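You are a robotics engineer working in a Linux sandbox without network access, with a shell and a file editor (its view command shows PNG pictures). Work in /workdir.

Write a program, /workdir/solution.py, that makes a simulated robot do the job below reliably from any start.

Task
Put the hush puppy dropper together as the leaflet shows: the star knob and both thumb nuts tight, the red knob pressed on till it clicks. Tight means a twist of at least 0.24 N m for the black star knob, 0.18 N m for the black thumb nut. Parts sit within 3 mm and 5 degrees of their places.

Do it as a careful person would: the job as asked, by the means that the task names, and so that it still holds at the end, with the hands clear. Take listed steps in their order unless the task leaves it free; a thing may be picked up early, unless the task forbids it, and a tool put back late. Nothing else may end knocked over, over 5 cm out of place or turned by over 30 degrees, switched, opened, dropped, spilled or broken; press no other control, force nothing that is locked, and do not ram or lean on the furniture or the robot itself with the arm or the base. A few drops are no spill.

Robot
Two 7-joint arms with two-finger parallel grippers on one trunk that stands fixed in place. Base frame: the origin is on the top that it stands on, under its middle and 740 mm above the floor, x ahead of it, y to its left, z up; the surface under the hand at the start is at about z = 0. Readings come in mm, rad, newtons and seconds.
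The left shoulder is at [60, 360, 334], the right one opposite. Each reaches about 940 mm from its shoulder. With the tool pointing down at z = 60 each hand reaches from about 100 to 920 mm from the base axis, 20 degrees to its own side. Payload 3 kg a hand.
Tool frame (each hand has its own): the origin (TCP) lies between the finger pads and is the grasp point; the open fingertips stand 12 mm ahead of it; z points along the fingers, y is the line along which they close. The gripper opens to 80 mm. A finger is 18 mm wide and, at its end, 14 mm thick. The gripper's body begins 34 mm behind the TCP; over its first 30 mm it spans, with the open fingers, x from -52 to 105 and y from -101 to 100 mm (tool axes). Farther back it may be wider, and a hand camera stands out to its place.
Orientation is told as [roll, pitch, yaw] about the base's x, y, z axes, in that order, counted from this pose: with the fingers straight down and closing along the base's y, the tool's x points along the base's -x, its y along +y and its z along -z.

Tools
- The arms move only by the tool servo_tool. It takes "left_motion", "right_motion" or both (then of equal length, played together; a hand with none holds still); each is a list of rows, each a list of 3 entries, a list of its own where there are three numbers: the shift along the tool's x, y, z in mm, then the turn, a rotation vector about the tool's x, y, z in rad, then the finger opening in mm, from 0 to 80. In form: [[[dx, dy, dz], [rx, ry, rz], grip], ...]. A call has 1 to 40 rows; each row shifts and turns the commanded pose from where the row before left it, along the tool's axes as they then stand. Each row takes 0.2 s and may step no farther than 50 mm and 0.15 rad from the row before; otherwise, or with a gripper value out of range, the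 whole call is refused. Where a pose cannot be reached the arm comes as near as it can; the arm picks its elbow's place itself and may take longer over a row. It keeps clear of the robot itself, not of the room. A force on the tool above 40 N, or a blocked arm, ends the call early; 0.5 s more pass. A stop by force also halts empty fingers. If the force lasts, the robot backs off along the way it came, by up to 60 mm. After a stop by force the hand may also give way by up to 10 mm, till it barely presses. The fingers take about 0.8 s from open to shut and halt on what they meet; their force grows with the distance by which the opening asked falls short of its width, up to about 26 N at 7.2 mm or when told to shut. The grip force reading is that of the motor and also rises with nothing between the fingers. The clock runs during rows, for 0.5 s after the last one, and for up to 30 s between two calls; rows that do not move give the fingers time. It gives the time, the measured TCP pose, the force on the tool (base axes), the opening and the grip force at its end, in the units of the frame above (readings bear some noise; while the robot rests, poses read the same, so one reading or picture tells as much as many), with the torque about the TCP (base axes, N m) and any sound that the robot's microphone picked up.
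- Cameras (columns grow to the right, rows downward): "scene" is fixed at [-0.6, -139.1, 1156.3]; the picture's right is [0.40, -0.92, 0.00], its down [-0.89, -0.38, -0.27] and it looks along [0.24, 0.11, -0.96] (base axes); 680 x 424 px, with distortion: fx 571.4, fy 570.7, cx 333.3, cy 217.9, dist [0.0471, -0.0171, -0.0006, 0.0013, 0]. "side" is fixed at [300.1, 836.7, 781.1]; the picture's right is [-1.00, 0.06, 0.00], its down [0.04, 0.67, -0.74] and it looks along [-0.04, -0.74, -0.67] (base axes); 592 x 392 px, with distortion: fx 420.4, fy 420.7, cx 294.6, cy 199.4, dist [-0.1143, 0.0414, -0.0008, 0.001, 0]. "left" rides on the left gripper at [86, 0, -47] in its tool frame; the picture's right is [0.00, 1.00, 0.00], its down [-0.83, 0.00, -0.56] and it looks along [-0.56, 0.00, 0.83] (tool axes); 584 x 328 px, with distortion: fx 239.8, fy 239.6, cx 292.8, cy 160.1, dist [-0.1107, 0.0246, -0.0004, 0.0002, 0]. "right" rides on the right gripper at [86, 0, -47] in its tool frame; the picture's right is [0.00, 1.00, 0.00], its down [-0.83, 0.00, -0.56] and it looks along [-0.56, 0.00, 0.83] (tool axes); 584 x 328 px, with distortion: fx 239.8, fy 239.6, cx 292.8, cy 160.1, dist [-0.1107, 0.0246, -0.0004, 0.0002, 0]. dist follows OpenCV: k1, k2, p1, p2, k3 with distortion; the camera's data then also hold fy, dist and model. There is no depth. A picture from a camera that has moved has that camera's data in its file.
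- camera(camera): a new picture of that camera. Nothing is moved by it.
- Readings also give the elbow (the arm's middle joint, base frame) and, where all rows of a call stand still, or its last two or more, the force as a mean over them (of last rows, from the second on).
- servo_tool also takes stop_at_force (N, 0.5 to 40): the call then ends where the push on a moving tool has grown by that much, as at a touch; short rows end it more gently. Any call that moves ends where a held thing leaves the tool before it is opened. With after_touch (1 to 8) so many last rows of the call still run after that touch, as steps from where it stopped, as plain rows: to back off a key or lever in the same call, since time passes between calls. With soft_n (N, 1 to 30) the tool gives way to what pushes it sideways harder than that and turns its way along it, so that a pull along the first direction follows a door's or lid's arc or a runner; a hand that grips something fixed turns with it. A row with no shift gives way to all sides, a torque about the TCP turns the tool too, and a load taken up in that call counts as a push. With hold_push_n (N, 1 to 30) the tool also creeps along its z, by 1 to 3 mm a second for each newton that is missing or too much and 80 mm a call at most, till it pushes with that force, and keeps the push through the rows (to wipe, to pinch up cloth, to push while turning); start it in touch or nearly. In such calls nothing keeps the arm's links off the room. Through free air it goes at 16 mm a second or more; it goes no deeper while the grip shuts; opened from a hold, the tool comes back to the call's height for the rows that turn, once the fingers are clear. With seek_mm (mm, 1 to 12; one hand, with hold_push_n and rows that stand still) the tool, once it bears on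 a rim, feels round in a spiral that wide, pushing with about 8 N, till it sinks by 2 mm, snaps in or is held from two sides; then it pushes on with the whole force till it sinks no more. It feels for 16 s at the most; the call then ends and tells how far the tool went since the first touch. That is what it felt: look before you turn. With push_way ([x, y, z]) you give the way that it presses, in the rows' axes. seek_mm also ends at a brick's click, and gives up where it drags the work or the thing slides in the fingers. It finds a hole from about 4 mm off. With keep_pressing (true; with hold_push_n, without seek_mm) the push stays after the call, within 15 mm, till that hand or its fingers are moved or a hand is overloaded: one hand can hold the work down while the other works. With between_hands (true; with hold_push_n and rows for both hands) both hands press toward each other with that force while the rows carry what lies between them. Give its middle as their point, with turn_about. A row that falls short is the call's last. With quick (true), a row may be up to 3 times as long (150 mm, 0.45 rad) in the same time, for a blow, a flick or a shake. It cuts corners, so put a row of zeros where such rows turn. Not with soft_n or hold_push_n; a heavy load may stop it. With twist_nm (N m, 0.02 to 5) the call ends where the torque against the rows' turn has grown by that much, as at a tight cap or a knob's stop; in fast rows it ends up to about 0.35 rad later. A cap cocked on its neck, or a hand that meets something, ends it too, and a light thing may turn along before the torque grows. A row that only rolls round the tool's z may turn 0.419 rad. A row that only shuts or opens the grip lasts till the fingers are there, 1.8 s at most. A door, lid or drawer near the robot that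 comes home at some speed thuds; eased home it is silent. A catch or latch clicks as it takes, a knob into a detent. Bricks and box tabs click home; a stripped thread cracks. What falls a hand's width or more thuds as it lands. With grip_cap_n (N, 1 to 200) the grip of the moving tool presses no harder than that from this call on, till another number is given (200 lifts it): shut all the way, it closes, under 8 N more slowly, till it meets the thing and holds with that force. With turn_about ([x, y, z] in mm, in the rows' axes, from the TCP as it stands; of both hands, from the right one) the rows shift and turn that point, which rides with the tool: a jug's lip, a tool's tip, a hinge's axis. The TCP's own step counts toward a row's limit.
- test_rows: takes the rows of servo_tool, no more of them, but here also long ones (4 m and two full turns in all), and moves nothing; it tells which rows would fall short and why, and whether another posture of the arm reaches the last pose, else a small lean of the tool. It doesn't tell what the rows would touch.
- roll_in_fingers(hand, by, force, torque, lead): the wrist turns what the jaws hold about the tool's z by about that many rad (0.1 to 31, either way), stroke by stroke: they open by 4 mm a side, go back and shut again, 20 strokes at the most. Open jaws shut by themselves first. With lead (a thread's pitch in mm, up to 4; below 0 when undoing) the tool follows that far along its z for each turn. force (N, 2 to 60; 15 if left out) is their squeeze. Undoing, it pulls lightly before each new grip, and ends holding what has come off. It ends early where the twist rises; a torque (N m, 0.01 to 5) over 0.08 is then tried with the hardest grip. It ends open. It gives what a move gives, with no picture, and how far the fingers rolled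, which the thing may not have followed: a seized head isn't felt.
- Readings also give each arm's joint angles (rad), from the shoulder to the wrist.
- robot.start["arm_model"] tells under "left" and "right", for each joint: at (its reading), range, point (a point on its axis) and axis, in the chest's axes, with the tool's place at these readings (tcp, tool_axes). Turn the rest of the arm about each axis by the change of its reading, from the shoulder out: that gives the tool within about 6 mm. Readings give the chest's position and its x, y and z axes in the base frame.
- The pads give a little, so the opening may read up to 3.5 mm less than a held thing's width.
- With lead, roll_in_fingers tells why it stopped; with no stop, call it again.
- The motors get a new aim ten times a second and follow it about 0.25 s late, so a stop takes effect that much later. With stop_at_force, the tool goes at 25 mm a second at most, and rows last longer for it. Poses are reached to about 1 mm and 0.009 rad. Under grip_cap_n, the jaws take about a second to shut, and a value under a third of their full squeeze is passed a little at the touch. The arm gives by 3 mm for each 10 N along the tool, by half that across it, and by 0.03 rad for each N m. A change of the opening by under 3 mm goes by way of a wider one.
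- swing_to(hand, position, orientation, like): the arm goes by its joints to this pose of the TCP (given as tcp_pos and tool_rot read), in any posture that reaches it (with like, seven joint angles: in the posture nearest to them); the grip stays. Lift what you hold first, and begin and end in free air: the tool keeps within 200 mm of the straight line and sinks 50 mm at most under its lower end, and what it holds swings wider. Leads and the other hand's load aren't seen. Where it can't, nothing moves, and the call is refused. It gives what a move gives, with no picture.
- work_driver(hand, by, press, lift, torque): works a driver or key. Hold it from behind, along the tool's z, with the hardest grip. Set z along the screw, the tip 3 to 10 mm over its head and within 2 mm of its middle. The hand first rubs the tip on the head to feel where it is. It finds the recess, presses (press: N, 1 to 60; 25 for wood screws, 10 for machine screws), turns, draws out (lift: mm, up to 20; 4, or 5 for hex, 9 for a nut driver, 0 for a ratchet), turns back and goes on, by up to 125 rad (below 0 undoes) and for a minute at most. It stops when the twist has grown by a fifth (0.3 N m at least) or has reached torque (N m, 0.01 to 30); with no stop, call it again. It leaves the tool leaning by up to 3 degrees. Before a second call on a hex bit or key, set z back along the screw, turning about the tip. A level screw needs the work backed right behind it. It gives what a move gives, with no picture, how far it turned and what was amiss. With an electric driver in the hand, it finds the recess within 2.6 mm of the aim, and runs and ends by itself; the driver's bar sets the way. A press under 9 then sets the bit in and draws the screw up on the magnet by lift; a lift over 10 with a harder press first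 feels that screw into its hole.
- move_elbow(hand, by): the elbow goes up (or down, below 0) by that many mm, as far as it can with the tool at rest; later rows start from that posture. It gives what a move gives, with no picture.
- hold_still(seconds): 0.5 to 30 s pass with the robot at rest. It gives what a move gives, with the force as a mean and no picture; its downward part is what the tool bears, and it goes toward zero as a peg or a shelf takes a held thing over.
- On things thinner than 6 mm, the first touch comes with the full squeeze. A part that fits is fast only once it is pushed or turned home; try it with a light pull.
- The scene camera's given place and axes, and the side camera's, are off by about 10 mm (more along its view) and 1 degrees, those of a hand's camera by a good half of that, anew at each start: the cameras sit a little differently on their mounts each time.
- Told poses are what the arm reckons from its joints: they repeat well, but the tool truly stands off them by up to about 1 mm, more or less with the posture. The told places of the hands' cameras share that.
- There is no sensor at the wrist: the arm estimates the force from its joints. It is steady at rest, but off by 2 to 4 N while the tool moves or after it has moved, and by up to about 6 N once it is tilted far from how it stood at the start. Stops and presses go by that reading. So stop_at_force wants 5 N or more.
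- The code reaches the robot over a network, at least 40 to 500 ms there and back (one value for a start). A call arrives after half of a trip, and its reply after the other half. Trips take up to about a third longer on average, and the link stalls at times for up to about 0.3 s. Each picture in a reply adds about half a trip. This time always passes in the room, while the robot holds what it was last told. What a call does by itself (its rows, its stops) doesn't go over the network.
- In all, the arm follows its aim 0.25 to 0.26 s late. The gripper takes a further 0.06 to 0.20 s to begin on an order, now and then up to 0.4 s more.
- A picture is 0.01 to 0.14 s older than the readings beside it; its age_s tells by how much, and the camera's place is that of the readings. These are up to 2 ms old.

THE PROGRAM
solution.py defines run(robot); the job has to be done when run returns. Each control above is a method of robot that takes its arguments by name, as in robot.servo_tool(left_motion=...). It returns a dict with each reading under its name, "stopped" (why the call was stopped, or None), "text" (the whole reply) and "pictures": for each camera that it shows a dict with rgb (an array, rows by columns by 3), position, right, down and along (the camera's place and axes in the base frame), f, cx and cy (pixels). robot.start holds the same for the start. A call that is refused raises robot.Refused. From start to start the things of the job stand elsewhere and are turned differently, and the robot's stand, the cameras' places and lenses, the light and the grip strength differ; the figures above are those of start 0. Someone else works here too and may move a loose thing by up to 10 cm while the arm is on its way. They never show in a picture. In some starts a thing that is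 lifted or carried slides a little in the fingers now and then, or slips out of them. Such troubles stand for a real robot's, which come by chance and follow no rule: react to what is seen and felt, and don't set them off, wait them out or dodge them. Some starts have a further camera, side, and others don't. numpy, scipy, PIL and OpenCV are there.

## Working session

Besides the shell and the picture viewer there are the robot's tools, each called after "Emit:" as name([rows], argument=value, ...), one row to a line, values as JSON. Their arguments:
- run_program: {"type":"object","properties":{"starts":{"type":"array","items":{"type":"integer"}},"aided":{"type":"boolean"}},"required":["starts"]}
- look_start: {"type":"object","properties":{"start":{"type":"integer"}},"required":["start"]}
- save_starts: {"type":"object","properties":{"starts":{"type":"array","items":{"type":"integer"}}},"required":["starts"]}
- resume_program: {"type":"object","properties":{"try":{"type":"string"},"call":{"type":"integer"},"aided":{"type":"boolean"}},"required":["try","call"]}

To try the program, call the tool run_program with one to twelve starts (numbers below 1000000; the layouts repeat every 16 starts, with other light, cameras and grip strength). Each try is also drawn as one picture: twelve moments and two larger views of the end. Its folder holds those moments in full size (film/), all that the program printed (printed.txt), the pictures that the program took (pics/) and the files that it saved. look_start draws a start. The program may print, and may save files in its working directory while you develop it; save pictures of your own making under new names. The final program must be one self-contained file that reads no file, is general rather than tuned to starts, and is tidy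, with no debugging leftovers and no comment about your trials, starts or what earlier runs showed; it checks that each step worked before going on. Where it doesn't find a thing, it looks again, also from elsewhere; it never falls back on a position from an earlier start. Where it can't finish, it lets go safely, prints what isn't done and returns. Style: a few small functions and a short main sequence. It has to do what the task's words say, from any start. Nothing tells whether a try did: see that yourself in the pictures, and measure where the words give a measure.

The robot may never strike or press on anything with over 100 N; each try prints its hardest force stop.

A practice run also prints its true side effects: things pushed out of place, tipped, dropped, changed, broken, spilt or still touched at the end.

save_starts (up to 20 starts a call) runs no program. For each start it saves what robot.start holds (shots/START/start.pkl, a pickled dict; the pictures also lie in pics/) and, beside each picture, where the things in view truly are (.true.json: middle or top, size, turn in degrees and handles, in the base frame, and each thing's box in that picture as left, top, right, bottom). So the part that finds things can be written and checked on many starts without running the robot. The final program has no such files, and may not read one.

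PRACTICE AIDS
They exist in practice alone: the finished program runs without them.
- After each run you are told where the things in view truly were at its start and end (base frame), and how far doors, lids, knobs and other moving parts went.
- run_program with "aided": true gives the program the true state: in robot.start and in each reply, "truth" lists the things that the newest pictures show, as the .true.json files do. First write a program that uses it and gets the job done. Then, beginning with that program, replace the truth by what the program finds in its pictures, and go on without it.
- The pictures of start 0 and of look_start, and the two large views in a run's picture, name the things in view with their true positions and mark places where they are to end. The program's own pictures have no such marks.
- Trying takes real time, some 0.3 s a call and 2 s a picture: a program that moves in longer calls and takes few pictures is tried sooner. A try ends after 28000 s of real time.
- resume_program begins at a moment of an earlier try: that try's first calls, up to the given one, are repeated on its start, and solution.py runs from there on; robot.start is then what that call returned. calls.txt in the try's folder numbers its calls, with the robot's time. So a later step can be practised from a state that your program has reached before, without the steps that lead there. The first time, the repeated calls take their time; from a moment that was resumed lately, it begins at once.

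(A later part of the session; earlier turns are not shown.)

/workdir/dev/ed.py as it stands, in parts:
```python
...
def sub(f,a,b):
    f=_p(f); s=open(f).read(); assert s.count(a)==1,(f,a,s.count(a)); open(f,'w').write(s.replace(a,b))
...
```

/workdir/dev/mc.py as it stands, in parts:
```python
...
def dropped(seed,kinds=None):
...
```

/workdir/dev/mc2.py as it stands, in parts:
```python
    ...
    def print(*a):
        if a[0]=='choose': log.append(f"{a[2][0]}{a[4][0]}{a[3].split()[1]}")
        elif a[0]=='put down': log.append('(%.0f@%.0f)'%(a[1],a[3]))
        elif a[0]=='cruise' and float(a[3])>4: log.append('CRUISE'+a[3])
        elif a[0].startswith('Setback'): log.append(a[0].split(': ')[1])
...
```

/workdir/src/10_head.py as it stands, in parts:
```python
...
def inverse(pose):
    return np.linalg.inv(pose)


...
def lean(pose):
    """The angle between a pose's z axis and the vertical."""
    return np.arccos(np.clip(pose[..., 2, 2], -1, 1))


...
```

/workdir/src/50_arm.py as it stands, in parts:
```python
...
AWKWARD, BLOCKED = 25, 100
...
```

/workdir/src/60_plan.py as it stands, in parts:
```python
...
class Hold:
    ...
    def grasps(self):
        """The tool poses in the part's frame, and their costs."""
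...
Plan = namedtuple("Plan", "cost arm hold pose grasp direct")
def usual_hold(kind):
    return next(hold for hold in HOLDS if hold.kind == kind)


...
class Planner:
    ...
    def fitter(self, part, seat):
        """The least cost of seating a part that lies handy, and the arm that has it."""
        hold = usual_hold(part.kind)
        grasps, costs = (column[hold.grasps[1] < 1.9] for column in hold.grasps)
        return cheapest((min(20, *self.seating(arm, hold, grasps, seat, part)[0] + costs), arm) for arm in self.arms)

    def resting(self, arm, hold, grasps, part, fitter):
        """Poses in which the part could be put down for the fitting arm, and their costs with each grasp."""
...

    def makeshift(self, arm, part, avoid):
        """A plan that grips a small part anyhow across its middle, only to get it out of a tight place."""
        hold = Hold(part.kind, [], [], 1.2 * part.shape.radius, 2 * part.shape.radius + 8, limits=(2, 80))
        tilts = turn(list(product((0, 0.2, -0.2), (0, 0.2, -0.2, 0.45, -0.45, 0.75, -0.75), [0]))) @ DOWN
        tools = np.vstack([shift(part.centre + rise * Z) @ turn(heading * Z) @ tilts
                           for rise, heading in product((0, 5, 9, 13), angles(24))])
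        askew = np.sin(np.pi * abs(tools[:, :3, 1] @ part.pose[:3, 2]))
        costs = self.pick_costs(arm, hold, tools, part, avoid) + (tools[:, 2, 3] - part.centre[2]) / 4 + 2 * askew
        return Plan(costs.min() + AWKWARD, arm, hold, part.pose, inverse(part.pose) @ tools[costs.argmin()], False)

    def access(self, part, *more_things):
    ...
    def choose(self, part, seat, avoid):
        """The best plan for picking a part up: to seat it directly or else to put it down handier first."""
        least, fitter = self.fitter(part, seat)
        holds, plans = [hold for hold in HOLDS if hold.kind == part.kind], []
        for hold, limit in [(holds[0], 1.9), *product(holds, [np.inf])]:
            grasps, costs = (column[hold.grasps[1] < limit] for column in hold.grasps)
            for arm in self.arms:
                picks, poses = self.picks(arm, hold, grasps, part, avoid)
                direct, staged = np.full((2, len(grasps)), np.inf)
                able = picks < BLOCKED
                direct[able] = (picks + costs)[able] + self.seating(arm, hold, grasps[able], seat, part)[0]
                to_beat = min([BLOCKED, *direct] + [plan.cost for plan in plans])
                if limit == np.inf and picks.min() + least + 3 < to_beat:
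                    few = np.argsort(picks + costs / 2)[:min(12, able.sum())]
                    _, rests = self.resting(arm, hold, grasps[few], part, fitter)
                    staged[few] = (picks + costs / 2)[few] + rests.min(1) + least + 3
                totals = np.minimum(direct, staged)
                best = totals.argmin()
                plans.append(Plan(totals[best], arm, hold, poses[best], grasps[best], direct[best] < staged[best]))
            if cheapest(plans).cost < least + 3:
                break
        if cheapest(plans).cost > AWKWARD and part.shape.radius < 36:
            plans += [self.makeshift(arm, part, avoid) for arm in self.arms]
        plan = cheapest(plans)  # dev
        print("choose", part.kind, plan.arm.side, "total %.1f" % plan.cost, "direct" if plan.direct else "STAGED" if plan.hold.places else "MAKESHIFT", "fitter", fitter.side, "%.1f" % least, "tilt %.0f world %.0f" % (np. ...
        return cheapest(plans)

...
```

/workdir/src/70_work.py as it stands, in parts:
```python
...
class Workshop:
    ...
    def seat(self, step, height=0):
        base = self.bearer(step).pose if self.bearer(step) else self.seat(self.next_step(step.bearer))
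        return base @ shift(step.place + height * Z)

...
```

```bash
cd /workdir && cat src/10_head.py src/40_find.py; cat dev/mc2.py; cat dev/mc.py
```

```text
"""Assembles the hush puppy dropper in the order of its leaflet.

The hand cameras are calibrated on a survey of the table. Parts are found by fitting
their shapes to the pictures, and are measured again before each grasp, in the hand
and once seated. Lengths are in mm, angles in rad, poses are 4 x 4 matrices.
"""
from collections import namedtuple
from functools import cache, cached_property
from itertools import combinations, product

import cv2
import numpy as np
from scipy import ndimage
from scipy.optimize import least_squares
from scipy.spatial import cKDTree
from scipy.spatial.distance import cdist
from scipy.spatial.transform import Rotation
from scipy.special import expit

X, Y, Z = np.eye(3)
DOWN = np.diag([-1.0, 1.0, -1.0, 1.0])
norm = np.linalg.norm


class Setback(Exception):
    """An action did not have the intended result."""


class Refusal(Setback):
    """The robot did not take an order."""


def cheapest(options):
    """Of tuples that begin with a cost, the cheapest."""
    return min(options, key=lambda option: option[0])


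def ranked(options):
    """Tuples that begin with a score, the highest first."""
    return sorted(options, key=lambda option: -option[0])


# ---------------------------------------------------------------- geometry

def frame(axes, origin):
    axes, origin = np.asarray(axes, float), np.asarray(origin, float)
    pose = np.zeros(np.broadcast_shapes(axes.shape[:-2], origin.shape[:-1]) + (4, 4))
    pose[..., :3, :3], pose[..., :3, 3], pose[..., 3, 3] = axes, origin, 1
    return pose


def shift(offset):
    return frame(np.eye(3), offset)


def turn(vector, about=(0, 0, 0)):
    axes = Rotation.from_rotvec(vector).as_matrix()
    return frame(axes, about - axes @ about)


def turn_vector(pose):
    return Rotation.from_matrix(pose[..., :3, :3]).as_rotvec()


def inverse(pose):
    return np.linalg.inv(pose)


def apply(pose, points):
    return np.asarray(points) @ pose[:3, :3].T + pose[:3, 3]


def unit(vectors):
    return vectors / np.maximum(norm(vectors, axis=-1, keepdims=True), 1e-9)


def angles(count):
    return np.arange(count) * 2 * np.pi / count


def lean(pose):
    """The angle between a pose's z axis and the vertical."""
    return np.arccos(np.clip(pose[..., 2, 2], -1, 1))


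def between(start, end, fractions):
    """Poses on the straight way from start to end."""
    fractions = np.asarray(fractions)[..., None]
    poses = start @ turn(fractions * turn_vector(inverse(start) @ end))
    poses[..., :3, 3] += fractions * (end[:3, 3] - start[:3, 3])
    return poses


def steps(start, end, length, angle):
    """The way from start to end, cut into steps of at most this length and angle."""
    change = inverse(start) @ end
    count = int(max(norm(change[:3, 3]) / length, norm(turn_vector(change)) / angle)) + 1
    return between(start, end, np.arange(1, count + 1) / count)



# ---------------------------------------------------------------- finding

CELL = 5
TABLE = np.stack(np.meshgrid(np.arange(20, 780, CELL), np.arange(-640, 760, CELL), 0.0, indexing="ij"), -1)[:, :, 0]
FREE = (15, 15, 15, 0.5, 0.5, 0.5)
LEVEL = (15, 15, 15, 1e-4, 1e-4, 0.5)


def attitudes(leans, headings, spins=1):
    """Orientations: spun about the own axis, leant over by these degrees, and headed all round."""
    return [turn(Z * heading) @ turn(X * np.radians(degrees)) @ turn(Z * spin / 2)
            for degrees, heading, spin in product(leans, angles(headings), angles(spins))]


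TUMBLED = attitudes([0, 180], 1) + attitudes([30, 150], 8) + attitudes([60, 90, 120], 14)

# A kind's colour, the height and size of its patch from above, the likeness of a sure match, its ways of resting.
Look = namedtuple("Look", "colour height size sure rests")
LOOKS = {
    "stand": Look("teal", 15, 45, 0.55, attitudes([0], 60)),
    "bridge": Look("teal", 18, 12, 0.7, attitudes([0], 72)[:36] + attitudes([90], 72)[:36]),
    "arm": Look("white", 20, 18, 0.6, attitudes([0, 168], 60)),
    "hopper": Look("steel", 70, 28, 0.5, attitudes([0], 48)[:24] + attitudes([62], 36) + attitudes([180], 48)[:24]),
    "ring": Look("red", 14, 15, 0.62, attitudes([0], 1) + attitudes([30], 8)),
    "plunger": Look("red", 26, 9, 0.5, attitudes([0], 1) + attitudes([75, 93], 48)),
    "red knob": Look("red", 24, 10, 0.72, TUMBLED),
    "cup": Look("white", 22, 18, 0.72, TUMBLED),
    "nozzle": Look("white", 34, 14, 0.6, TUMBLED),
    "thumb nut": Look("black", 13, 8, 0.76, TUMBLED),
    "star knob": Look("black", 22, 11, 0.66, TUMBLED),
    "spring": Look("steel", 20, 6, 0.68, attitudes([0], 1) + attitudes([60], 14) + attitudes([90], 24)[:12]),
}


def top_view(views, colour, height, hidden_by=()):
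    """The mean share of a colour over the table at this height."""
    total, count = np.zeros((2,) + TABLE.shape[:2])
    for view in views:
        pixels, shown = view.project(TABLE + height * Z), view.clear * (1 - view.cover(*hidden_by))
        total += sample(view.colours[colour] * shown, pixels) / 255
        count += sample(shown, pixels)
    return total / (count + 0.3)


def likely_spots(kind, views, known, rise, chances, count=8):
    """Places where a patch of the kind's colour and size lies amid bare table, raised from it by so much."""
    colour, height, size = LOOKS[kind][:3]
    # A part of another colour may lie on the stand's plate.
    taken = [part.skin[part.skin[:, 2] > 18] if part.kind == "stand" and colour != "teal" else part.skin
             for part in known]
    share, bare = chances * top_view(views, colour, rise + height, taken), top_view(views, "ground", 4) > 0.6
    xx, xy, yy = (ndimage.gaussian_filter(share, size / CELL, order, mode="nearest") for order in ((2, 0), 1, (0, 2)))
    patches = -(xx + yy + np.hypot(xx - yy, 2 * xy)) * (size / CELL) ** 2
    patches *= ndimage.gaussian_filter(1.0 * bare, (20 + size) / CELL, mode="constant")
    peaks = (patches == ndimage.maximum_filter(patches, 5)) & (patches > 0.001)
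    spots = TABLE[peaks][np.argsort(-patches[peaks])] + rise * Z
    for cloud in taken:
        spots = spots[cKDTree(cloud[:, :2]).query(spots[:, :2])[0] > 6]
    return spots[:count]


def rough_match(part, views):
    """The part shifted to where its edges and colour match the pictures best, with a score."""
    probes, best = [], np.zeros(3)
    for view in views:
        _, pixels, normals, weights = view.outline(part, most=100)
        if len(pixels):
            pick = np.searchsorted(weights.cumsum(), np.linspace(0.01, 0.99, 50) * weights.sum())
            layer = np.round(np.arctan2(normals[pick, 1], normals[pick, 0]) * 8 / np.pi) % 8
            probes.append((view, pixels[pick] + np.outer(layer, (0, len(view.rgb))),
                           view.project(apply(part.pose, part.shape.skin[:25]))))
    for span, heights in ((np.linspace(-0.9, 0.9, 9 + 2 * int(part.shape.radius / 14)) * part.shape.radius, [8]),
                          (np.linspace(-5, 5, 5), [-8, 0, 8])):
        shifts = best + np.stack(np.meshgrid(span, span, heights), -1).reshape(-1, 3)
        scores = np.zeros(len(shifts))
        for view, edges, inside in probes:
            slide = view.project(part.centre + shifts) - view.project(part.centre)
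            scores += sample(view.edge_maps, edges[:, None] + slide).mean(0)
            scores += sample(view.colours[LOOKS[part.kind].colour], inside[:, None] + slide).mean(0) / 2
        best = shifts[scores.argmax()]
    return scores.max(), part.moved(shift(best))


def isolation(part, views):
    """The share of bare table in a band round the part's outline."""
    shares = [np.zeros(1)]
    for view in views:
        inner, outer = (cv2.dilate(view.cover(part.skin), np.ones((size, size))) for size in (7, 17))
        shares.append(view.colours["ground"][(outer - inner) * view.clear > 0] / 255)
    return np.concatenate(shares).mean()


def likeness(part, views, others=()):
    """How well the pictures show this part at this pose, by edges and colour (0 to 1)."""
    points, shares = part.skin[:150], [np.zeros(10)]
    if part.kind == "plunger":
        points = apply(part.pose, part.shape.skin[abs(part.shape.skin[:, 2] - 26) < 7])
    for view in views:
        shown = view.sees(points)
        for other in others:
            if other is not part:
                shown &= ~other.hides(points, view.eye)
        shares.append(sample(view.colours[LOOKS[part.kind].colour], view.project(points))[shown] / 255)
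    edges = support([part], views, others)
    if part.kind == "spring":
        # It mirrors the wood, so its outline is faint on the bare table; lying alone there counts for it instead.
        edges += np.interp(isolation(part, views), (0.65, 0.85), (0, 0.2))
    return edges * min(0.3 + 1.4 * np.concatenate(shares).mean(), 1)


def skew(part):
    """By how much a part leans more than in the nearest way of resting on level ground."""
    lying = 75 if part.kind in ("star knob", "nozzle", "red knob") else 90
    return min(lean(part.pose) - np.radians((0, lying, 180)), key=abs)


def settle(part, views, others=(), reaches=(6, 4, 3, 2, 2)):
    """The part fitted to the pictures; resting as on level ground unless they clearly show otherwise."""
    part = part.moved(fit([part], views, FREE, others, reaches))
    if abs(skew(part)) > 0.3:
        return part
    level = part.moved(turn(unit(np.cross(part.pose[:3, 2], Z)) * skew(part), part.centre))
    level = level.moved(fit([level], views, LEVEL, others, (3, 2)))
    return level if support([level], views, others) > support([part], views, others) - 0.06 else part


def overlap(part, others):
    return any(other.shape.contains(apply(inverse(other.pose), part.skin)).mean() > 0.15
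               or part.shape.contains(apply(inverse(part.pose), other.skin)).mean() > 0.15 for other in others)


def rated(guesses, views, known):
    """The guesses fitted to the pictures, each with its likeness, as far as they can lie that way."""
    matches = []
    for guess in guesses:
        near = [part for part in known if norm(part.centre - guess.centre) < part.shape.radius + guess.shape.radius + 20]
        part = settle(guess, views, near)
        if -5 < part.skin[:, 2].min() < 45 and not overlap(part, near):
            matches.append((likeness(part, views, near) + 0.03 * (abs(skew(part)) < 0.01), part))
    return matches


def nearest_views(views, spot, known):
    """The best views of a spot: those in which no known part hides it, the nearest first."""
    views = [view for view in views if view.sees(spot[None])[0]]
    hidden = [any(part.hides(spot[None], view.eye)[0] for part in known) for view in views]
    return [views[index] for index in np.lexsort(([norm(view.eye - spot) for view in views], hidden))[:6]]


def match(kind, spot, rests, views, known):
    """Poses that a part of this kind could have if it lay on a spot, each with its likeness."""
    views, guesses = nearest_views(views, spot + LOOKS[kind].height * Z, known), []
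    for part in [Part(kind, rest) for rest in rests if len(views) > 1]:
        patch = apply(part.pose, 26 * Z) if kind == "plunger" else part.centre
        guesses.append(rough_match(part.moved(shift(spot - (*patch[:2], part.skin[:, 2].min()))), views[:4]))
    return rated([part for _, part in ranked(guesses)[:1 + len(rests) // 20]], views, known)


def find(kind, views, known, earlier=(), chances=1):
    """What may be a part of this kind, besides the known ones: likeness and part, the best first.

    Parts that were seen earlier are tried first; chances weights the cells of the table.
    """
    matches = [found for part in earlier if part.kind == kind
               for found in rated([part], nearest_views(views, part.centre, known), known)]
    for rise in (0, 20):
        for upright, spot in product((True, False), likely_spots(kind, views, known, rise, chances)):
            if any(score > LOOKS[kind].sure for score, _ in matches):
                return ranked(matches)
            rests = [rest for rest in LOOKS[kind].rests if (lean(rest) < 0.01) == upright]
            matches += match(kind, spot, rests, views, known)
    return ranked(matches)
# random drops, whole recovery without pictures: mc2.py SEEDS [kinds]
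NOMC=1
exec(open('/workdir/dev/mc.py').read())
NOFAKE=1
exec(open('/workdir/dev/fake.py').read().split("plan.py').read())")[1])
for seed in eval(sys.argv[1]):
    run,w0,part=dropped(seed,sys.argv[2:]); shop=lambda r:w0; w,f=fakeshop(run); T=time.time(); log=[]
    def print(*a):
        if a[0]=='choose': log.append(f"{a[2][0]}{a[4][0]}{a[3].split()[1]}")
        elif a[0]=='put down': log.append('(%.0f@%.0f)'%(a[1],a[3]))
        elif a[0]=='cruise' and float(a[3])>4: log.append('CRUISE'+a[3])
        elif a[0].startswith('Setback'): log.append(a[0].split(': ')[1])
    def survey(): raise KeyError
    TRIES=6; w.survey=survey
    for a in w.arms: a.readings.update(f.put(a.side,PARKS[a.side]))
    head=f"{seed} {run} {part.kind} {np.degrees(lean(part.pose)):.0f}"
    try: w.persist(w.place,w.step,[]); res='ok'
    except (Setback,KeyError): res='FAILED'
    builtins.print(head,res,*log,f.worst[:1] or '','%.0fs'%(time.time()-T),flush=True)
# random drops: is there a plan?  mc.py SEED N [kinds]
exec(open('/workdir/dev/state.py').read())
LEANS={'cup':[0,86,180],'star knob':[0,75,180],'nozzle':[74,74,0],'ring':[0],'plunger':[93],'spring':[90],'bridge':[0],'thumb nut':[0,90,180],'red knob':[75],'arm':[0]}
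def dropped(seed,kinds=None):
    rng=np.random.default_rng(seed); runs=[f.split('/')[3] for f in sorted(glob.glob('/workdir/runs/02[356]*/ck11.pkl'))]
    run=rng.choice(runs); i=rng.choice([j for j,s in enumerate(STEPS) if s.kind in (kinds or LEANS)]); w=fromck(run,i); r=w.room; kind=w.step.kind
    part=next(p for p in r.loose if p.kind==kind); a,b=part.centre,w.seat(w.step)[:3,3]; tree=cKDTree(r.obstacles(part))
    while True:
        s=rng.uniform(0,.9); p0=a+s*(b-a); d=rng.normal(0,90 if kind in('red knob','spring') else 55,3)*(1,1,0); att=turn(rng.uniform(0,7)*Z)@turn(np.radians(rng.choice(LEANS[kind]))*X); last=None
        for f in np.linspace(0,1,40):
            q=Part(kind,att); q=q.moved(shift((*(p0+f*d-q.centre)[:2],-q.skin[:,2].min()))); q=q.moved(shift(Z*(.5+r.lookup(r.floor,q.skin[q.skin[:,2]<6]).max())))
            ok=tree.query(q.skin)[0].min()>2.5 and r.lookup(r.bare,q.skin).mean()>.8 and not overlap(q,r.things(part))
            if ok: last=q
            elif last: break
        if last: part.pose=last.pose; return run,w,part
if 'NOMC' not in globals():
  for seed in eval(sys.argv[1]):
    run,w,part=dropped(seed,sys.argv[2:]); t=time.time(); print=lambda *a:None
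    plan=w.planner.choose(part,w.seat(w.step,w.step.release),[])
    builtins.print(seed,run,part.kind.replace(' ','_'),'%.1f'%plan.cost,'D' if plan.direct else 'S' if plan.hold.places else 'M',part.centre.round(),round(np.degrees(lean(part.pose))),'stand',apply(inverse(w.room.seated[0].pose),part.centre)[:2].round(),'%.0fs'%(time.time()-t),flush=True)
```

```bash
cd /workdir && cat src/50_arm.py
```

```text
# ---------------------------------------------------------------- the arms

HAND_SPHERES = np.array([(0, 0, -170, 85), (0, 0, -120, 85), (0, 70, -65, 62), (0, -70, -65, 62), (80, 0, -60, 68)])
SPHERE_RADII = np.append(np.repeat([105, 98, 95], 6), HAND_SPHERES[:, 3])


class Arm:
    """One arm with its gripper and camera. load is the part that it has in a hold, posed in the tool's frame."""

    def __init__(self, robot, side, readings):
        self.robot, self.side, self.readings = robot, side, readings
        self.mount, self.cast, self.opening, self.load, self.hold = MOUNT, 0, 80.0, None, None
        model = readings["arm_model"][side]
        chest = frame(np.transpose(readings["chest axes"]), readings["chest position"])
        self.zero, self.limits = np.array(model["at"]), np.transpose(model["range"])
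        self.points, self.axes = apply(chest, model["point"]), unit(model["axis"] @ chest[:3, :3].T)
        self.zero_pose = chest @ frame(np.transpose(model["tool_axes"]), model["tcp"])
        self.sense = np.sign(self.axes[0, 2])

    def chain(self, joints):
        """For rows of joint angles: the tool poses, and each joint's point and axis."""
        pose, points, axes = np.tile(np.eye(4), (len(joints), 1, 1)), [], []
        for angle, point, axis in zip((joints - self.zero).T, self.points, self.axes):
            points.append(pose[:, :3, :3] @ point + pose[:, :3, 3])
            axes.append(pose[:, :3, :3] @ axis)
            pose = pose @ turn(angle[:, None] * axis, point)
        return pose @ self.zero_pose, np.stack(points, 1), np.stack(axes, 1)

    def solve(self, goals, joints, rounds):
        """The joint angles nearest to the given ones for tool poses, and whether these are reached."""
        for _ in range(rounds):
            pose, points, axes = self.chain(joints)
            error = np.hstack([(goals - pose)[:, :3, 3], 250 * turn_vector(goals @ inverse(pose))])
            effect = np.concatenate([np.cross(axes, pose[:, None, :3, 3] - points), 250 * axes], 2)
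            step = effect @ np.linalg.solve(effect.transpose(0, 2, 1) @ effect + 400 * np.eye(6), error[..., None])
            step = step[..., 0] / np.maximum(abs(step).max(1) / 0.25, 1)
            joints = np.clip(joints + step, self.limits[0] + 0.1, self.limits[1] - 0.1)
        return joints, norm(error, axis=1) < 1

    def postures(self, goals):
        """Elbow-up joint angles for tool poses, and whether these are reached."""
        wrist = goals[:, :3, 3] - 200 * goals[:, :3, 2] - self.points[0]
        bearing = np.arctan2(wrist[:, 1], wrist[:, 0])
        yaw = np.arctan2(-goals[:, 1, 0] - goals[:, 0, 1], goals[:, 1, 1] - goals[:, 0, 0])
        joints, middle = np.tile([0, 0, 0, 2.3, 0, 0.85, 0], (len(goals), 1)), self.limits[:, 6].mean()
        joints[:, 0] = self.sense * bearing
        joints[:, 6] = (self.sense * (bearing - yaw) - middle + np.pi) % (2 * np.pi) + middle - np.pi
        return self.solve(goals, joints, 40)

    def track(self, ways, joints):
        """The joint angles with which the arm follows rows of tool poses, starting from the given ones."""
        course = [np.broadcast_to(joints, (len(ways), 7))]
        for goals in ways.swapaxes(0, 1):
            course.append(self.solve(goals, course[-1], 6)[0])
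        return np.stack(course[1:], 1)

    def spare_angles(self, joints):
        return np.minimum(joints - self.limits[0], self.limits[1] - joints)

    def spheres(self, joints):
        """The middles of the spheres that stand for the upper arm, forearm, wrist and hand."""
        poses, points, _ = self.chain(joints)
        links = np.linspace(points[:, [1, 3, 4]], points[:, [3, 4, 6]], 6, axis=2).reshape(len(joints), -1, 3)
        return np.hstack([links, HAND_SPHERES[:, :3] @ poses[:, :3, :3].transpose(0, 2, 1) + poses[:, None, :3, 3]])

    def link_points(self, joints):
        """Points inside the upper arm, the wrist and the forearm, which bulges to one side."""
        _, points, axes = self.chain(joints)
        bulge = np.linspace(points[:, 3], points[:, 5] + 70 * axes[:, 5], 4, axis=1)
        return np.hstack([self.spheres(joints)[:, :-len(HAND_SPHERES)], bulge])

    def elbow_edge(self, joints):
        """The least y that the elbow takes up."""
        _, points, axes = self.chain(joints)
        return points[:, 3, 1] - 60 * abs(axes[:, 3, 1]) - 65

    def reading(self, name):
        return np.array(self.readings[f"{self.side}_{name}"], float)

    @property
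    def pose(self):
        return frame(Rotation.from_euler("xyz", self.reading("tool_rot")).as_matrix(), self.reading("tcp_pos")) @ DOWN

    @property
    def joints(self):
        return self.reading("joint angles")

    @property
    def sounds(self):
        """What has been heard since a part was last picked up."""
        return self.readings.get("sounds", "")

    def heard_click(self):
        return "snap" in self.sounds or "click" in self.sounds

    @property
    def width(self):
        return float(self.reading("gripper_width"))

    def call(self, tool, **arguments):
        try:
            reply = getattr(self.robot, tool)(**arguments)
        except self.robot.Refused as refusal:
            raise Refusal(f"{tool} was refused ({refusal})") from refusal
        self.readings.update(reply, sounds=f"{self.sounds} {reply.get('heard') or ''}".strip())
        if self.load and self.width < min(self.hold.width / 2, self.hold.limits[0]):
            self.load = None
            raise Setback(f"the {self.hold.kind} slipped out of the fingers")
        return reply

    def rows(self, poses):
        changes = inverse([self.pose, *poses[:-1]]) @ poses
        return [[change[:3, 3].tolist(), turn_vector(change).tolist(), self.opening] for change in changes]

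    def servo(self, poses, **options):
        return self.call("servo_tool", **{f"{self.side}_motion": self.rows(poses)}, **options)

    def can_follow(self, *goals):
        return "every row is in reach" in self.call("test_rows", **{f"{self.side}_motion": self.rows(goals)})["text"]

    def follow(self, goals, step, **options):
        """Moves straight from goal to goal and tells what stopped it. A load that only slides does not."""
        stretches = zip((self.pose, *goals), goals)
        poses = np.concatenate([steps(start, end, step, min(step / 60, 0.12)) for start, end in stretches])
        for first in range(0, len(poses), 40):
            stop = self.servo(poses[first:first + 40], **options)["stopped"]
            if stop and "left the tool" in stop:
                return self.follow(poses[norm(poses - self.pose, axis=(1, 2)).argmin():], step, **options)
            if stop:
                return stop
        return None

    def glide(self, *goals, step=35):
        """Moves through free air."""
        if stop := self.follow(goals, step):
            raise Setback(f"the {self.side} hand was stopped ({stop})")

    def feel(self, goal, force=6):
        """Moves straight and slowly; tells whether a touch ended the move."""
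        return bool(self.follow([goal], 2.5, stop_at_force=force))

    def push(self, force, rows=5, **options):
        """Presses straight down with this force."""
        return self.servo([self.pose] * rows, hold_push_n=force, push_way=(-self.pose[2, :3]).tolist(), **options)

    def swing(self, goal, joints):
        orientation = Rotation.from_matrix((goal @ DOWN)[:3, :3]).as_euler("xyz")
        reply = self.call("swing_to", hand=self.side, position=goal[:3, 3].tolist(),
                          orientation=orientation.tolist(), like=joints.tolist())
        if reply["stopped"]:
            raise Setback(f"the {self.side} arm was stopped ({reply['stopped']})")

    def grip(self, opening):
        self.opening = float(opening)
        self.servo([self.pose] * 2, grip_cap_n=200)

    def straddle(self, hold, tool):
        """Brings the open fingers to both sides of a part."""
        self.hold, self.opening = hold, hold.opening
        self.glide(tool @ shift(-35 * Z), step=12)
        touched = self.feel(tool @ shift(-8 * Z)) or self.feel(tool)
        if touched and norm(self.pose - tool) > hold.shortfall:
            raise Setback(f"the fingers met something on their way to the {hold.kind}")

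    def shut(self):
        self.grip(0)
        if not self.hold.limits[0] < self.width < self.hold.limits[1]:
            raise Setback(f"the fingers missed the {self.hold.kind}")

    def roll(self, angle, pitch, about, speed=0.4, **options):
        """Turns the hand about an axis along its fingers, following a thread; tells what stopped it."""
        count = int(abs(angle) / speed) + 1
        rows = [[[0, 0, pitch * angle / count / 2 / np.pi], [0, 0, angle / count], self.opening]] * count
        reply = self.call("servo_tool", **{f"{self.side}_motion": rows}, turn_about=[*about[:2], 0], **options)
        return reply["stopped"]

    def look(self):
        self.call("hold_still", seconds=0.5)
        picture = self.call("camera", camera=self.side)["pictures"][self.side]
        return View(picture, self.pose, self.width, self.mount, self.cast, self.load)

    def measure_load(self, view):
        """Corrects the load's pose if it has sunk or turned between the pads."""
        plumb = turn(np.arctan2(view.tool[2, 0], -view.tool[2, 2]) * Y) @ shift(-5 * Z)
        views, load = [View(view.picture, plumb, view.opening, self.mount)], self.load.moved(plumb)

        def fitted(part, slack, reaches):
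            return part.moved(fit([part], views, slack, (), reaches, pivot=np.zeros(3)))

        # One picture tells the distance of a small part badly, and little at all about the spring's faint outline.
        sideways, proof = 5 if load.shape.radius > 60 else 0.15, 0.17 if load.kind == "spring" else 0.06
        firm = fitted(load, (0.2, 0.3, 0.3, 0.005, 0.01, 0.005), (4, 3, 2))
        options = [(support([firm], views) + proof, firm)]
        for drop, angle in product((0, 3.5, 7), (0, -0.12, 0.12)):
            guess = firm.moved(shift(drop * Z) @ turn(angle * Y))
            slid = fitted(guess, (sideways, 0.3, 5, 0.005, 0.2, 0.01), (8, 5, 3, 2))
            options.append((support([slid], views) - norm(slid.skin - firm.skin, axis=1).mean() / 100, slid))
        before = self.load  # dev
        self.load = ranked(options)[0][1].moved(inverse(plumb))
        print("load", self.load.centre - before.centre, np.degrees(turn_vector(self.load.pose @ inverse(before.pose))), "%.2f -> %.2f" % (options[0][0] - proof, max(o[0] for o in options[1:])), versus(self.load.moved(self.pose))); keep("load", load.kind, self.pose @ self.load.pose, self.pose @ before.pose)  # dev


# ---------------------------------------------------------------- free space

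def hand_boxes(width, opening):
    """The hand's half on tool +y as boxes: lower and upper corners, and the gap wanted round each."""
    inner, outer = width / 2, opening / 2
    boxes = np.array([(-9.5, inner, -9, 9.5, outer + 15, 10.5, 3), (-11, inner, -17, 11, outer + 22, -9, 4),
                      (-12, inner + 6, -34, 12, outer + 27, -17, 4), (-32, 0, -110, 32, 103, -34, 8),
                      (-52, 0, -95, 105, 22, -34, 8), (-55, 0, -210, 55, 55, -110, 20)])
    return boxes[:, :3], boxes[:, 3:6], boxes[:, 6]


def hand_gaps(boxes, tool, points):
    """The distances of points from the hand, in units of the wanted gap."""
    low, high, wanted = boxes
    local = (points - tool[:3, 3]) @ tool[:3, :3]
    local[:, 1] = abs(local[:, 1])
    near = (local[:, 2] < 22) & (local[:, 1] < 130) & (abs(local[:, 0] - 20) < 120)
    gaps, local = np.full(len(points), 9.0), local[near, None]
    gaps[near] = (norm(local - np.clip(local, low, high), axis=2) / wanted).min(1)
    return gaps


def gap_cost(gaps):
    return 2 * np.exp(-2 * np.maximum(gaps, 0)) + BLOCKED * (gaps < 0.15)


def column(x, y, radii, heights):
    levels = np.arange(10, heights[-1], 15)
    return turned(*zip(np.interp(levels, heights, radii), levels), at=(x, y)).reshape(-1, 3)


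def leaflet_heights(marks, width=425, depth=200, height=265):
    """How high the leaning leaflet may stand over each cell of the table, judged by the marks on its face."""
    marks = np.vstack([Z, marks[marks[:, 2] > 40]])
    corners = np.random.default_rng(0).choice(marks, (3, 400))
    normals = unit(np.cross(corners[1] - corners[0], corners[2] - corners[0]))
    on_plane = (abs(((marks[:, None] - corners[0]) * normals).sum(2)) < 3) & (abs(abs(normals[:, 2]) - 0.5) < 0.2)
    face = marks[on_plane[:, on_plane.sum(0).argmax()]]
    if len(face) < 30:
        return np.zeros(TABLE.shape[:2])
    normal = np.linalg.eigh(np.cov(face.T))[1][:, 0]
    heights, along = (face.mean(0) - TABLE) @ normal / normal[2], unit(np.cross(normal, Z))
    first, last = np.percentile(face @ along, (1, 99))
    within = (TABLE @ along > last - width) & (TABLE @ along < first + width)
    return np.clip(heights, 0, height) * within * (heights * abs(normal[2]) < depth * norm(normal[:2]))


AWKWARD, BLOCKED = 25, 100
CEILING, RIGHT_WALL = 390, -540
HAND_UNDERSIDE = np.array([
    *product((0,), (-50, 0, 50), (12,)), *product((-40, 40), (-100, -50, 0, 50, 100), (-34, -110)),
    *product((105,), (0,), (-34, -95)), *product((-60, 60), (-60, 60), (-170, -250, -330))])
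TRUNK = np.vstack([column(0, 0, (50, 48, 0), (0, 130, 165)), column(-60, 0, (26, 26), (0, 800)),
                   *[column(60, y, (78, 60, 65, 105, 105, 60), (0, 140, 220, 290, 370, 410)) for y in (360, -360)]])


class Room:
    """What is known of the table: loose and seated parts, the boards, the leaflet, and space not seen to be free."""

    def __init__(self):
        self.loose, self.seated, self.fixtures = [], [], []
        self.floor, self.back_wall = np.zeros(TABLE.shape[:2]), 660
        self.bare, self.once_bare = np.zeros((2,) + TABLE.shape[:2], bool)
        self.leaflet, self.unseen, self.risk = np.zeros((0, 3)), np.zeros((0, 3)), np.zeros(0)

    def things(self, without=None):
        return [part for part in self.loose + self.seated + self.fixtures if part is not without]

    def chart(self, views):
        self.chart_floor(views)
        marks = landmarks(views)
        marks = marks[self.lookup(self.bare, marks) == 0]
        heights = leaflet_heights(marks) * ~ndimage.binary_erosion(self.bare)
        covered = ndimage.binary_dilation(heights > 0, iterations=3)
        tops, rim = TABLE + heights[..., None] * Z, (heights > 0) & ~ndimage.binary_erosion(heights > 0)
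        self.leaflet = np.vstack([tops[heights > 0][::2], *np.linspace(TABLE[rim][::2], tops[rim][::2], 16)])
        self.chart_space(views, ~self.bare & ~covered, marks[self.lookup(covered, marks) == 0])

    def chart_floor(self, views):
        """Maps the bare table, which ends at the wall, and the boards on it."""
        outlines = [part.skin for part in self.loose + self.seated]
        patches, _ = ndimage.label(top_view(views, "ground", 4, outlines) > 0.6)
        self.bare = ndimage.binary_fill_holes(patches == np.bincount(patches[patches > 0]).argmax())
        self.once_bare |= self.bare
        self.back_wall = TABLE[self.bare.sum(1) > 20, 0, 0].max()
        yellow = ndimage.binary_opening(self.bare * top_view(views, "yellow", 8, outlines) > 0.5, iterations=2)
        patches, count = ndimage.label(ndimage.binary_dilation(yellow, iterations=5))
        self.floor[:] = 0
        for label in range(1, count + 1):
            cv2.fillConvexPoly(self.floor, cv2.convexHull(np.argwhere((yellow * patches).T == label)), 8)

    def chart_space(self, views, unknown, marks):
        """Keeps the space over unknown cells through which no table was seen; beneath marks it is surely taken."""
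        cells = TABLE[::3, ::3][unknown[::3, ::3], None] + np.arange(20, 280, 15)[:, None] * Z
        free = np.zeros(cells.shape[:2], bool)
        for view in views:
            ground = cv2.morphologyEx(view.colours["ground"] * view.clear, cv2.MORPH_OPEN, np.ones((7, 7)))
            landing = view.eye + (cells - view.eye) * view.eye[2] / np.maximum(view.eye - cells, 1)[..., 2:]
            free |= (self.lookup(self.bare, landing) > 0) & (sample(ground, view.project(cells)) > 128)
        self.unseen = cells[(free.cumsum(1) == 0) & (cells[..., 0] < self.back_wall)]
        beneath = (marks[:, None] - np.arange(10, 280, 15)[:, None] * Z).reshape(-1, 3)
        self.risk = 0.004 + 0.3 * np.exp(-self.unseen[:, 2] / 30) + 3 * (cKDTree(beneath).query(self.unseen)[0] < 18)

    @staticmethod
    def lookup(chart, points):
        return sample(chart.astype(np.float32), (points - TABLE[0, 0])[..., 1::-1] / CELL)

    def grounded(self, part):
        return part.moved(shift((self.lookup(self.floor, part.skin).min() - part.skin[:, 2].min()) * Z))

    def skins(self, without=None):
        return np.vstack([self.leaflet, *[part.skin for part in self.things(without)]])

    def obstacles(self, without=None):
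        return np.vstack([TRUNK, self.skins(without)])

    def crowding(self, tools, width, opening, without=None):
        """A cost for each tool pose that grows as the hand nears anything."""
        boxes = low, high, wanted = hand_boxes(width, opening)
        corners = np.array([np.where(pick, low, high) * (1, side, 1)
                            for *pick, side in product((0, 1), (0, 1), (0, 1), (1, -1))])
        placed = corners.reshape(-1, 3) @ tools[:, :3, :3].transpose(0, 2, 1) + tools[:, None, :3, 3]
        heights = (placed[..., 2] - self.lookup(self.floor, placed)) / np.tile(wanted, len(corners))
        costs = gap_cost(2 * heights.min(1)) + gap_cost((self.back_wall - placed[..., 0].max(1)) / 20)
        middle, spread = tools[:, :3, 3].mean(0), norm(np.ptp(tools[:, :3, 3], axis=0)) + 260
        solid, near = self.obstacles(without), norm(self.unseen - middle, axis=1) < spread
        solid, unseen, risk = solid[norm(solid - middle, axis=1) < spread], self.unseen[near], self.risk[near]
        for index in np.flatnonzero(costs < BLOCKED):
            costs[index] += gap_cost(hand_gaps(boxes, tools[index], solid).min(initial=9))
            costs[index] += risk[hand_gaps(boxes, tools[index], unseen) < 1].sum()
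        return costs

    def headroom(self, tools, load):
        """How far each tool pose has to rise for the hand and its load to be well above everything."""
        cloud = np.vstack([self.skins(), self.unseen[(self.risk > 1) | (self.unseen[:, 2] < 90)]])
        tops = np.full(TABLE.shape[:2], 35.0 if load else 140.0 if self.bare.any() else 250.0)
        cells = np.ravel_multi_index(((cloud - TABLE[0, 0])[:, :2].T / CELL).astype(int), tops.shape, mode="clip")
        np.maximum.at(tops.ravel(), cells, cloud[:, 2])
        body = np.vstack([HAND_UNDERSIDE, load.skin[:100]]) if load else HAND_UNDERSIDE
        placed = body @ tools[:, :3, :3].transpose(0, 2, 1) + tools[:, None, :3, 3]
        return (self.lookup(ndimage.maximum_filter(tops, 17), placed) + 35 - placed[..., 2]).max(1)

    def distance_to_tall(self, spots, without):
        cloud = np.vstack([self.obstacles(without), self.unseen])
        return cKDTree(cloud[cloud[:, 2] > 45, :2]).query(spots[:, :2])[0]

    def free_spots(self, radius, without):
        """Places on the table or a board with this much level, empty room round them."""
        empty = self.bare & (ndimage.morphological_gradient(self.floor, 3) == 0)
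        spots = (TABLE + self.floor[..., None] * Z)[ndimage.distance_transform_edt(empty) * CELL > min(radius, 50)]
        return spots[cKDTree(self.obstacles(without)[:, :2]).query(spots[:, :2])[0] > radius]
```

```bash
cd /workdir && cat dev/ed.py; cat dev/state.py | head -60; cat dev/mc.sh
```

```text
def _p(f): return '/workdir/'+f if '/' in f else f'/workdir/src/{f}.py'
def sub(f,a,b):
    f=_p(f); s=open(f).read(); assert s.count(a)==1,(f,a,s.count(a)); open(f,'w').write(s.replace(a,b))
def between(f,a,b,new):
    f=_p(f); s=open(f).read(); i=s.index(a); j=s.index(b,i) if b else len(s); open(f,'w').write(s[:i]+new+s[j:])
__name__='x'
exec(open('/workdir/dev/t48.py').read())
def state(run,i,lo,hi,fresh=False):
    """the room after the survey whose views lie between two calls"""
    w=fromck(run,i); fn=f'/workdir/runs/{run}/state{hi}.pkl'
    if fresh or not os.path.exists(fn):
        V=runviews(run,lo,hi); earlier,w.room.loose=[p for p in w.room.loose if p.kind!=STEPS[i].kind],[]; w.find_missing(V,earlier)
        for part in earlier:
            if w.lacking(part.kind) and not overlap(part,w.room.things()): w.room.loose.append(part)
        w.room.chart(V)
        pickle.dump({k:[(p.kind,p.pose) for p in v] if isinstance(v,list) else v for k,v in vars(w.room).items()},open(fn,'wb'))
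    for k,v in pickle.load(open(fn,'rb')).items(): setattr(w.room,k,[Part(*p) for p in v] if isinstance(v,list) else v)
    return w
def plot(w,marks=(),s=4):
    r=w.room; im=np.zeros(TABLE.shape[:2]+(3,),np.uint8); im[r.bare]=(150,120,80); im[r.floor>0]=(190,170,40)
    H=np.zeros(TABLE.shape[:2]); R=H.copy(); ij=tuple(((r.unseen-TABLE[0,0])[:,:2].T/CELL).round().astype(int)); np.maximum.at(H,ij,r.unseen[:,2]); np.maximum.at(R,ij,r.unseen[:,2]*(r.risk>1))
    H,R=(ndimage.maximum_filter(a,3) for a in (H,R)); im[H>0]=np.stack([R*.9,0*H+30,60+H*.7],-1)[H>0]
    im=cv2.resize(im,None,fx=s,fy=s,interpolation=cv2.INTER_NEAREST)
    px=lambda p:tuple((((np.asarray(p)-TABLE[0,0])[1::-1]/CELL+.5)*s).round().astype(int).tolist())
    for p in r.things():
        for q in p.skin: cv2.circle(im,px(q),0,(255,255,255))
    for q in r.leaflet: cv2.circle(im,px(q),1,(int(q[2]*.9),120,120))
    for q,c in marks: cv2.circle(im,px(q),4,c,-1)
    return im[::-1,::-1]
CASES=[('026_start58',4,595,702),('026_start65',7,700,802),('026_start68',7,813,915),('026_start63',11,1509,1606)]
def parts_cost(w,arm,hold,tool,part):
    r=w.room; boxes=low,high,wanted=hand_boxes(hold.width,hold.opening)
    corners=np.array([np.where(pick,low,high)*(1,side,1) for *pick,side in product((0,1),(0,1),(0,1),(1,-1))]); placed=apply(tool,corners)
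    fl=((placed[...,2]-r.lookup(r.floor,placed))/wanted).min(); g=hand_gaps(boxes,tool,r.obstacles(part))
    return dict(reach=w.planner.reaching(arm,tool[None])[0],floor=gap_cost(2*fl),wall=gap_cost((TABLE[-1,0,0]-placed[...,0].max())/20),solid=gap_cost(g.min()),unseen=r.risk[hand_gaps(boxes,tool,r.unseen)<1].sum())
def why(w,part,n=4):
    poses=part.pose@spins(part.kind)
    if part.kind in REVERSIBLE: poses=np.concatenate([poses,poses@turn(np.pi*X,part.shape.centre)])
    for hold in [h for h in HOLDS if h.kind==part.kind]:
        T=(poses@hold.grasps[0][:,None]).reshape(-1,4,4); T=T[lean(T)>1.9]; c=w.room.crowding(T,hold.width,hold.opening,part)
        for arm in w.arms:
            tot=c+np.minimum(w.planner.reaching(arm,T),300)
            for i in np.argsort(tot)[:n]: print(hold.width,arm.side,T[i,:3,3].round(),T[i,:3,2].round(1),{k:round(float(v),1) for k,v in parts_cost(w,arm,hold,T[i],part).items()},'effort %.1f'%w.planner.effort(arm,hold,T[i][None],part)[0])
export OMP_NUM_THREADS=1 OPENBLAS_NUM_THREADS=1; cd /workdir; n=$1; shift
(timeout 540 python3 dev/mc.py "range(0,$n)" "$@" > /tmp/m1 2>&1 & timeout 540 python3 dev/mc.py "range(100,100+$n)" "$@" > /tmp/m2 2>&1; wait)
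cat /tmp/m1 /tmp/m2 | awk '/stand/{n[$3]++; if($4=="inf"||$4>100)f[$3]++} END{for(k in n)printf "%s %d/%d; ",k,f[k],n[k]; print ""}'; cat /tmp/m1 /tmp/m2 | awk '$4>40 || $4=="inf"' | sort -k3,3 | sed 's/  */ /g'
```

```bash
cd /workdir && export OMP_NUM_THREADS=1 OPENBLAS_NUM_THREADS=1 && cat > /tmp/e.py <<'EOF'
exec(open('/workdir/dev/ed.py').read())
sub('60_plan','''    def makeshift(self, arm, part, avoid):''','''    def makeshift(self, arm, part, fitter, avoid):''')
sub('60_plan','''        return Plan(costs.min() + AWKWARD, arm, hold, part.pose, inverse(part.pose) @ tools[costs.argmin()], False)
''','''        grasp = inverse(part.pose) @ tools[costs.argmin()]
        _, rests = self.resting(arm, hold, grasp[None], part, fitter)
        return Plan(AWKWARD + costs.min() + rests.min(), arm, hold, part.pose, grasp, False)
''')
sub('60_plan','self.makeshift(arm, part, avoid)','self.makeshift(arm, part, fitter, avoid)')
sub('50_arm','AWKWARD, BLOCKED = 25, 100','AWKWARD, BLOCKED = 20, 100')
EOF
python3 /tmp/e.py; (timeout 500 python3 dev/mc2.py "[2,152,3,4,5,6,7]" > /tmp/a1 2>&1 & timeout 500 python3 dev/mc2.py "[146,40,8,9,10,11,12]" > /tmp/a2 2>&1; wait); cat /tmp/a1 /tmp/a2 | cut -c1-200
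```

```text
2 026_start61 star knob 180 FAILED rS32.6 (35@180) lS28.9 (34@180) lS28.6 (34@180) lS28.6 (33@180) lS28.6 (34@180) lS28.6  103s
152 025_start56 star knob 180 FAILED lS31.4 (35@180) rS29.5 (34@180) rS29.1 (33@180) rS29.5 (34@180) rS29.1 (33@180) rS29.5  140s
3 026_start57 cup 86 ok rS11.4 (3@45) rd3.2  15s
4 026_start53 red knob 75 ok lM34.3 (11@75) rd2.3  21s
5 025_start56 thumb nut 90 ok lM30.2 (7@90) rd1.2  23s
/workdir/src/50_arm.py:103: UserWarning: Gimbal lock detected. Setting third angle to zero since it is not possible to uniquely determine all angles.
  reply = getattr(self.robot, tool)(**arguments)
6 025_start44 plunger 93 ok lS21.7 (12@90) lS7.6 (2@0) rd1.0  38s
7 026_start67 spring 90 ok rS11.4 (5@15) rd1.5  29s
146 026_start63 thumb nut 180 FAILED rS29.6 (34@180) rS28.3 (27@120) rS28.2 (33@180) rS28.4 (34@180) rS28.1 (33@180) rS28.4  95s
40 025_start47 thumb nut 180 FAILED lM49.3 (37@180) lS30.2 (35@180) lS29.7 (34@180) lS29.6 (34@180) lS29.4 (34@180) lS29.6  79s
8 026_start53 nozzle 74 ok ld8.2  15s
9 025_start39 thumb nut 180 ok lS18.2 (11@85) rd0.5  28s
10 026_start54 red knob 75 ok rd2.3  4s
11 023_start38 arm 0 ok ld1.2  2s
12 025_start50 star knob 180 ok rS23.4 (14@90) ld5.2  38s
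```

```bash
cd /workdir && export OMP_NUM_THREADS=1 OPENBLAS_NUM_THREADS=1 && cat > /tmp/d.py <<'EOF'
NOMC=1
exec(open('/workdir/dev/mc.py').read())
for seed in (146,9,2):
    run,w,part=dropped(seed,[]); P=w.planner; seat=w.seat(w.step,w.step.release); least,fitter=P.fitter(part,seat)
    print(seed,run,part.kind,part.centre,least,fitter.side)
    hold=usual_hold(part.kind); grasps,costs=hold.grasps
    for arm in w.arms:
        picks,poses=P.picks(arm,hold,grasps,part,[])
        few=np.argsort(picks+costs/2)[:24]; few=few[picks[few]<100]
        if not len(few): continue
        T,rests=P.resting(arm,hold,grasps[few],part,fitter)
        for j,i in enumerate(few):
            fl=np.degrees(lean(T))<110; r=np.where(fl,rests[j],np.inf)
            print(arm.side,'tilt %.0f'%np.degrees(np.pi-lean(poses[i]@grasps[i])),grasps[i][:3,3].round(),'pick %.1f cost %.1f rest %.1f flip %.1f @%.0f'%(picks[i],costs[i],rests[j].min(),r.min(),np.degrees(lean(T[r.argmin()]))))
EOF
timeout 500 python3 /tmp/d.py 2>&1 | cut -c1-150 | head -120
```

```text
146 026_start63 thumb nut [ 355.71 -194.98   13.96] 0.08140818897994581 right
left tilt 15 [ 0.  3. -2.] pick 3.7 cost 6.7 rest 22.4 flip inf @0
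left tilt 15 [ 0. -3. -2.] pick 3.8 cost 6.7 rest 23.8 flip inf @0
left tilt 15 [0. 2. 0.] pick 4.2 cost 6.4 rest 22.9 flip inf @0
left tilt 15 [ 0. -2.  0.] pick 4.3 cost 6.4 rest 23.8 flip inf @0
left tilt 30 [ 0.  5. -1.] pick 10.1 cost 6.1 rest 23.1 flip inf @0
right tilt 0 [0. 0. 0.] pick 1.4 cost 6.9 rest 21.7 flip inf @0
right tilt 0 [0. 0. 2.] pick 1.6 cost 6.6 rest 22.0 flip inf @0
right tilt 0 [ 0.  0. -2.] pick 1.3 cost 7.2 rest 21.7 flip inf @0
right tilt 30 [ 0.  5. -1.] pick 2.4 cost 6.1 rest 22.5 flip inf @0
9 025_start39 thumb nut [306.08 -92.06  13.96] 0.06167315121442975 right
left tilt 15 [ 0.  3. -2.] pick 0.3 cost 6.7 rest 20.7 flip inf @0
left tilt 0 [0. 0. 0.] pick 0.3 cost 6.9 rest 20.5 flip inf @0
left tilt 0 [0. 0. 2.] pick 0.6 cost 6.6 rest 20.8 flip inf @0
left tilt 0 [ 0.  0. -2.] pick 0.3 cost 7.2 rest 20.5 flip inf @0
left tilt 15 [0. 2. 0.] pick 0.7 cost 6.4 rest 21.1 flip inf @0
left tilt 15 [ 0. -3. -2.] pick 0.7 cost 6.7 rest 11.2 flip 11.2 @85
left tilt 15 [ 0. -2.  0.] pick 1.2 cost 6.4 rest 11.2 flip 11.2 @85
left tilt 30 [ 0.  5. -1.] pick 1.4 cost 6.1 rest 21.6 flip inf @0
right tilt 15 [ 0.  3. -2.] pick 0.5 cost 6.7 rest 20.8 flip inf @0
right tilt 0 [0. 0. 0.] pick 0.6 cost 6.9 rest 20.9 flip inf @0
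right tilt 15 [0. 2. 0.] pick 0.9 cost 6.4 rest 21.2 flip inf @0
right tilt 0 [ 0.  0. -2.] pick 0.6 cost 7.2 rest 20.9 flip inf @0
right tilt 0 [0. 0. 2.] pick 0.9 cost 6.6 rest 21.2 flip inf @0
right tilt 15 [ 0. -2.  0.] pick 1.4 cost 6.4 rest 11.4 flip 11.4 @85
right tilt 30 [ 0.  5. -1.] pick 1.8 cost 6.1 rest 21.5 flip inf @0
right tilt 15 [ 0. -3. -2.] pick 3.9 cost 6.7 rest 11.3 flip 11.3 @85
2 026_start61 star knob [317.54  65.92  11.95] 0.031870391581201085 right
```

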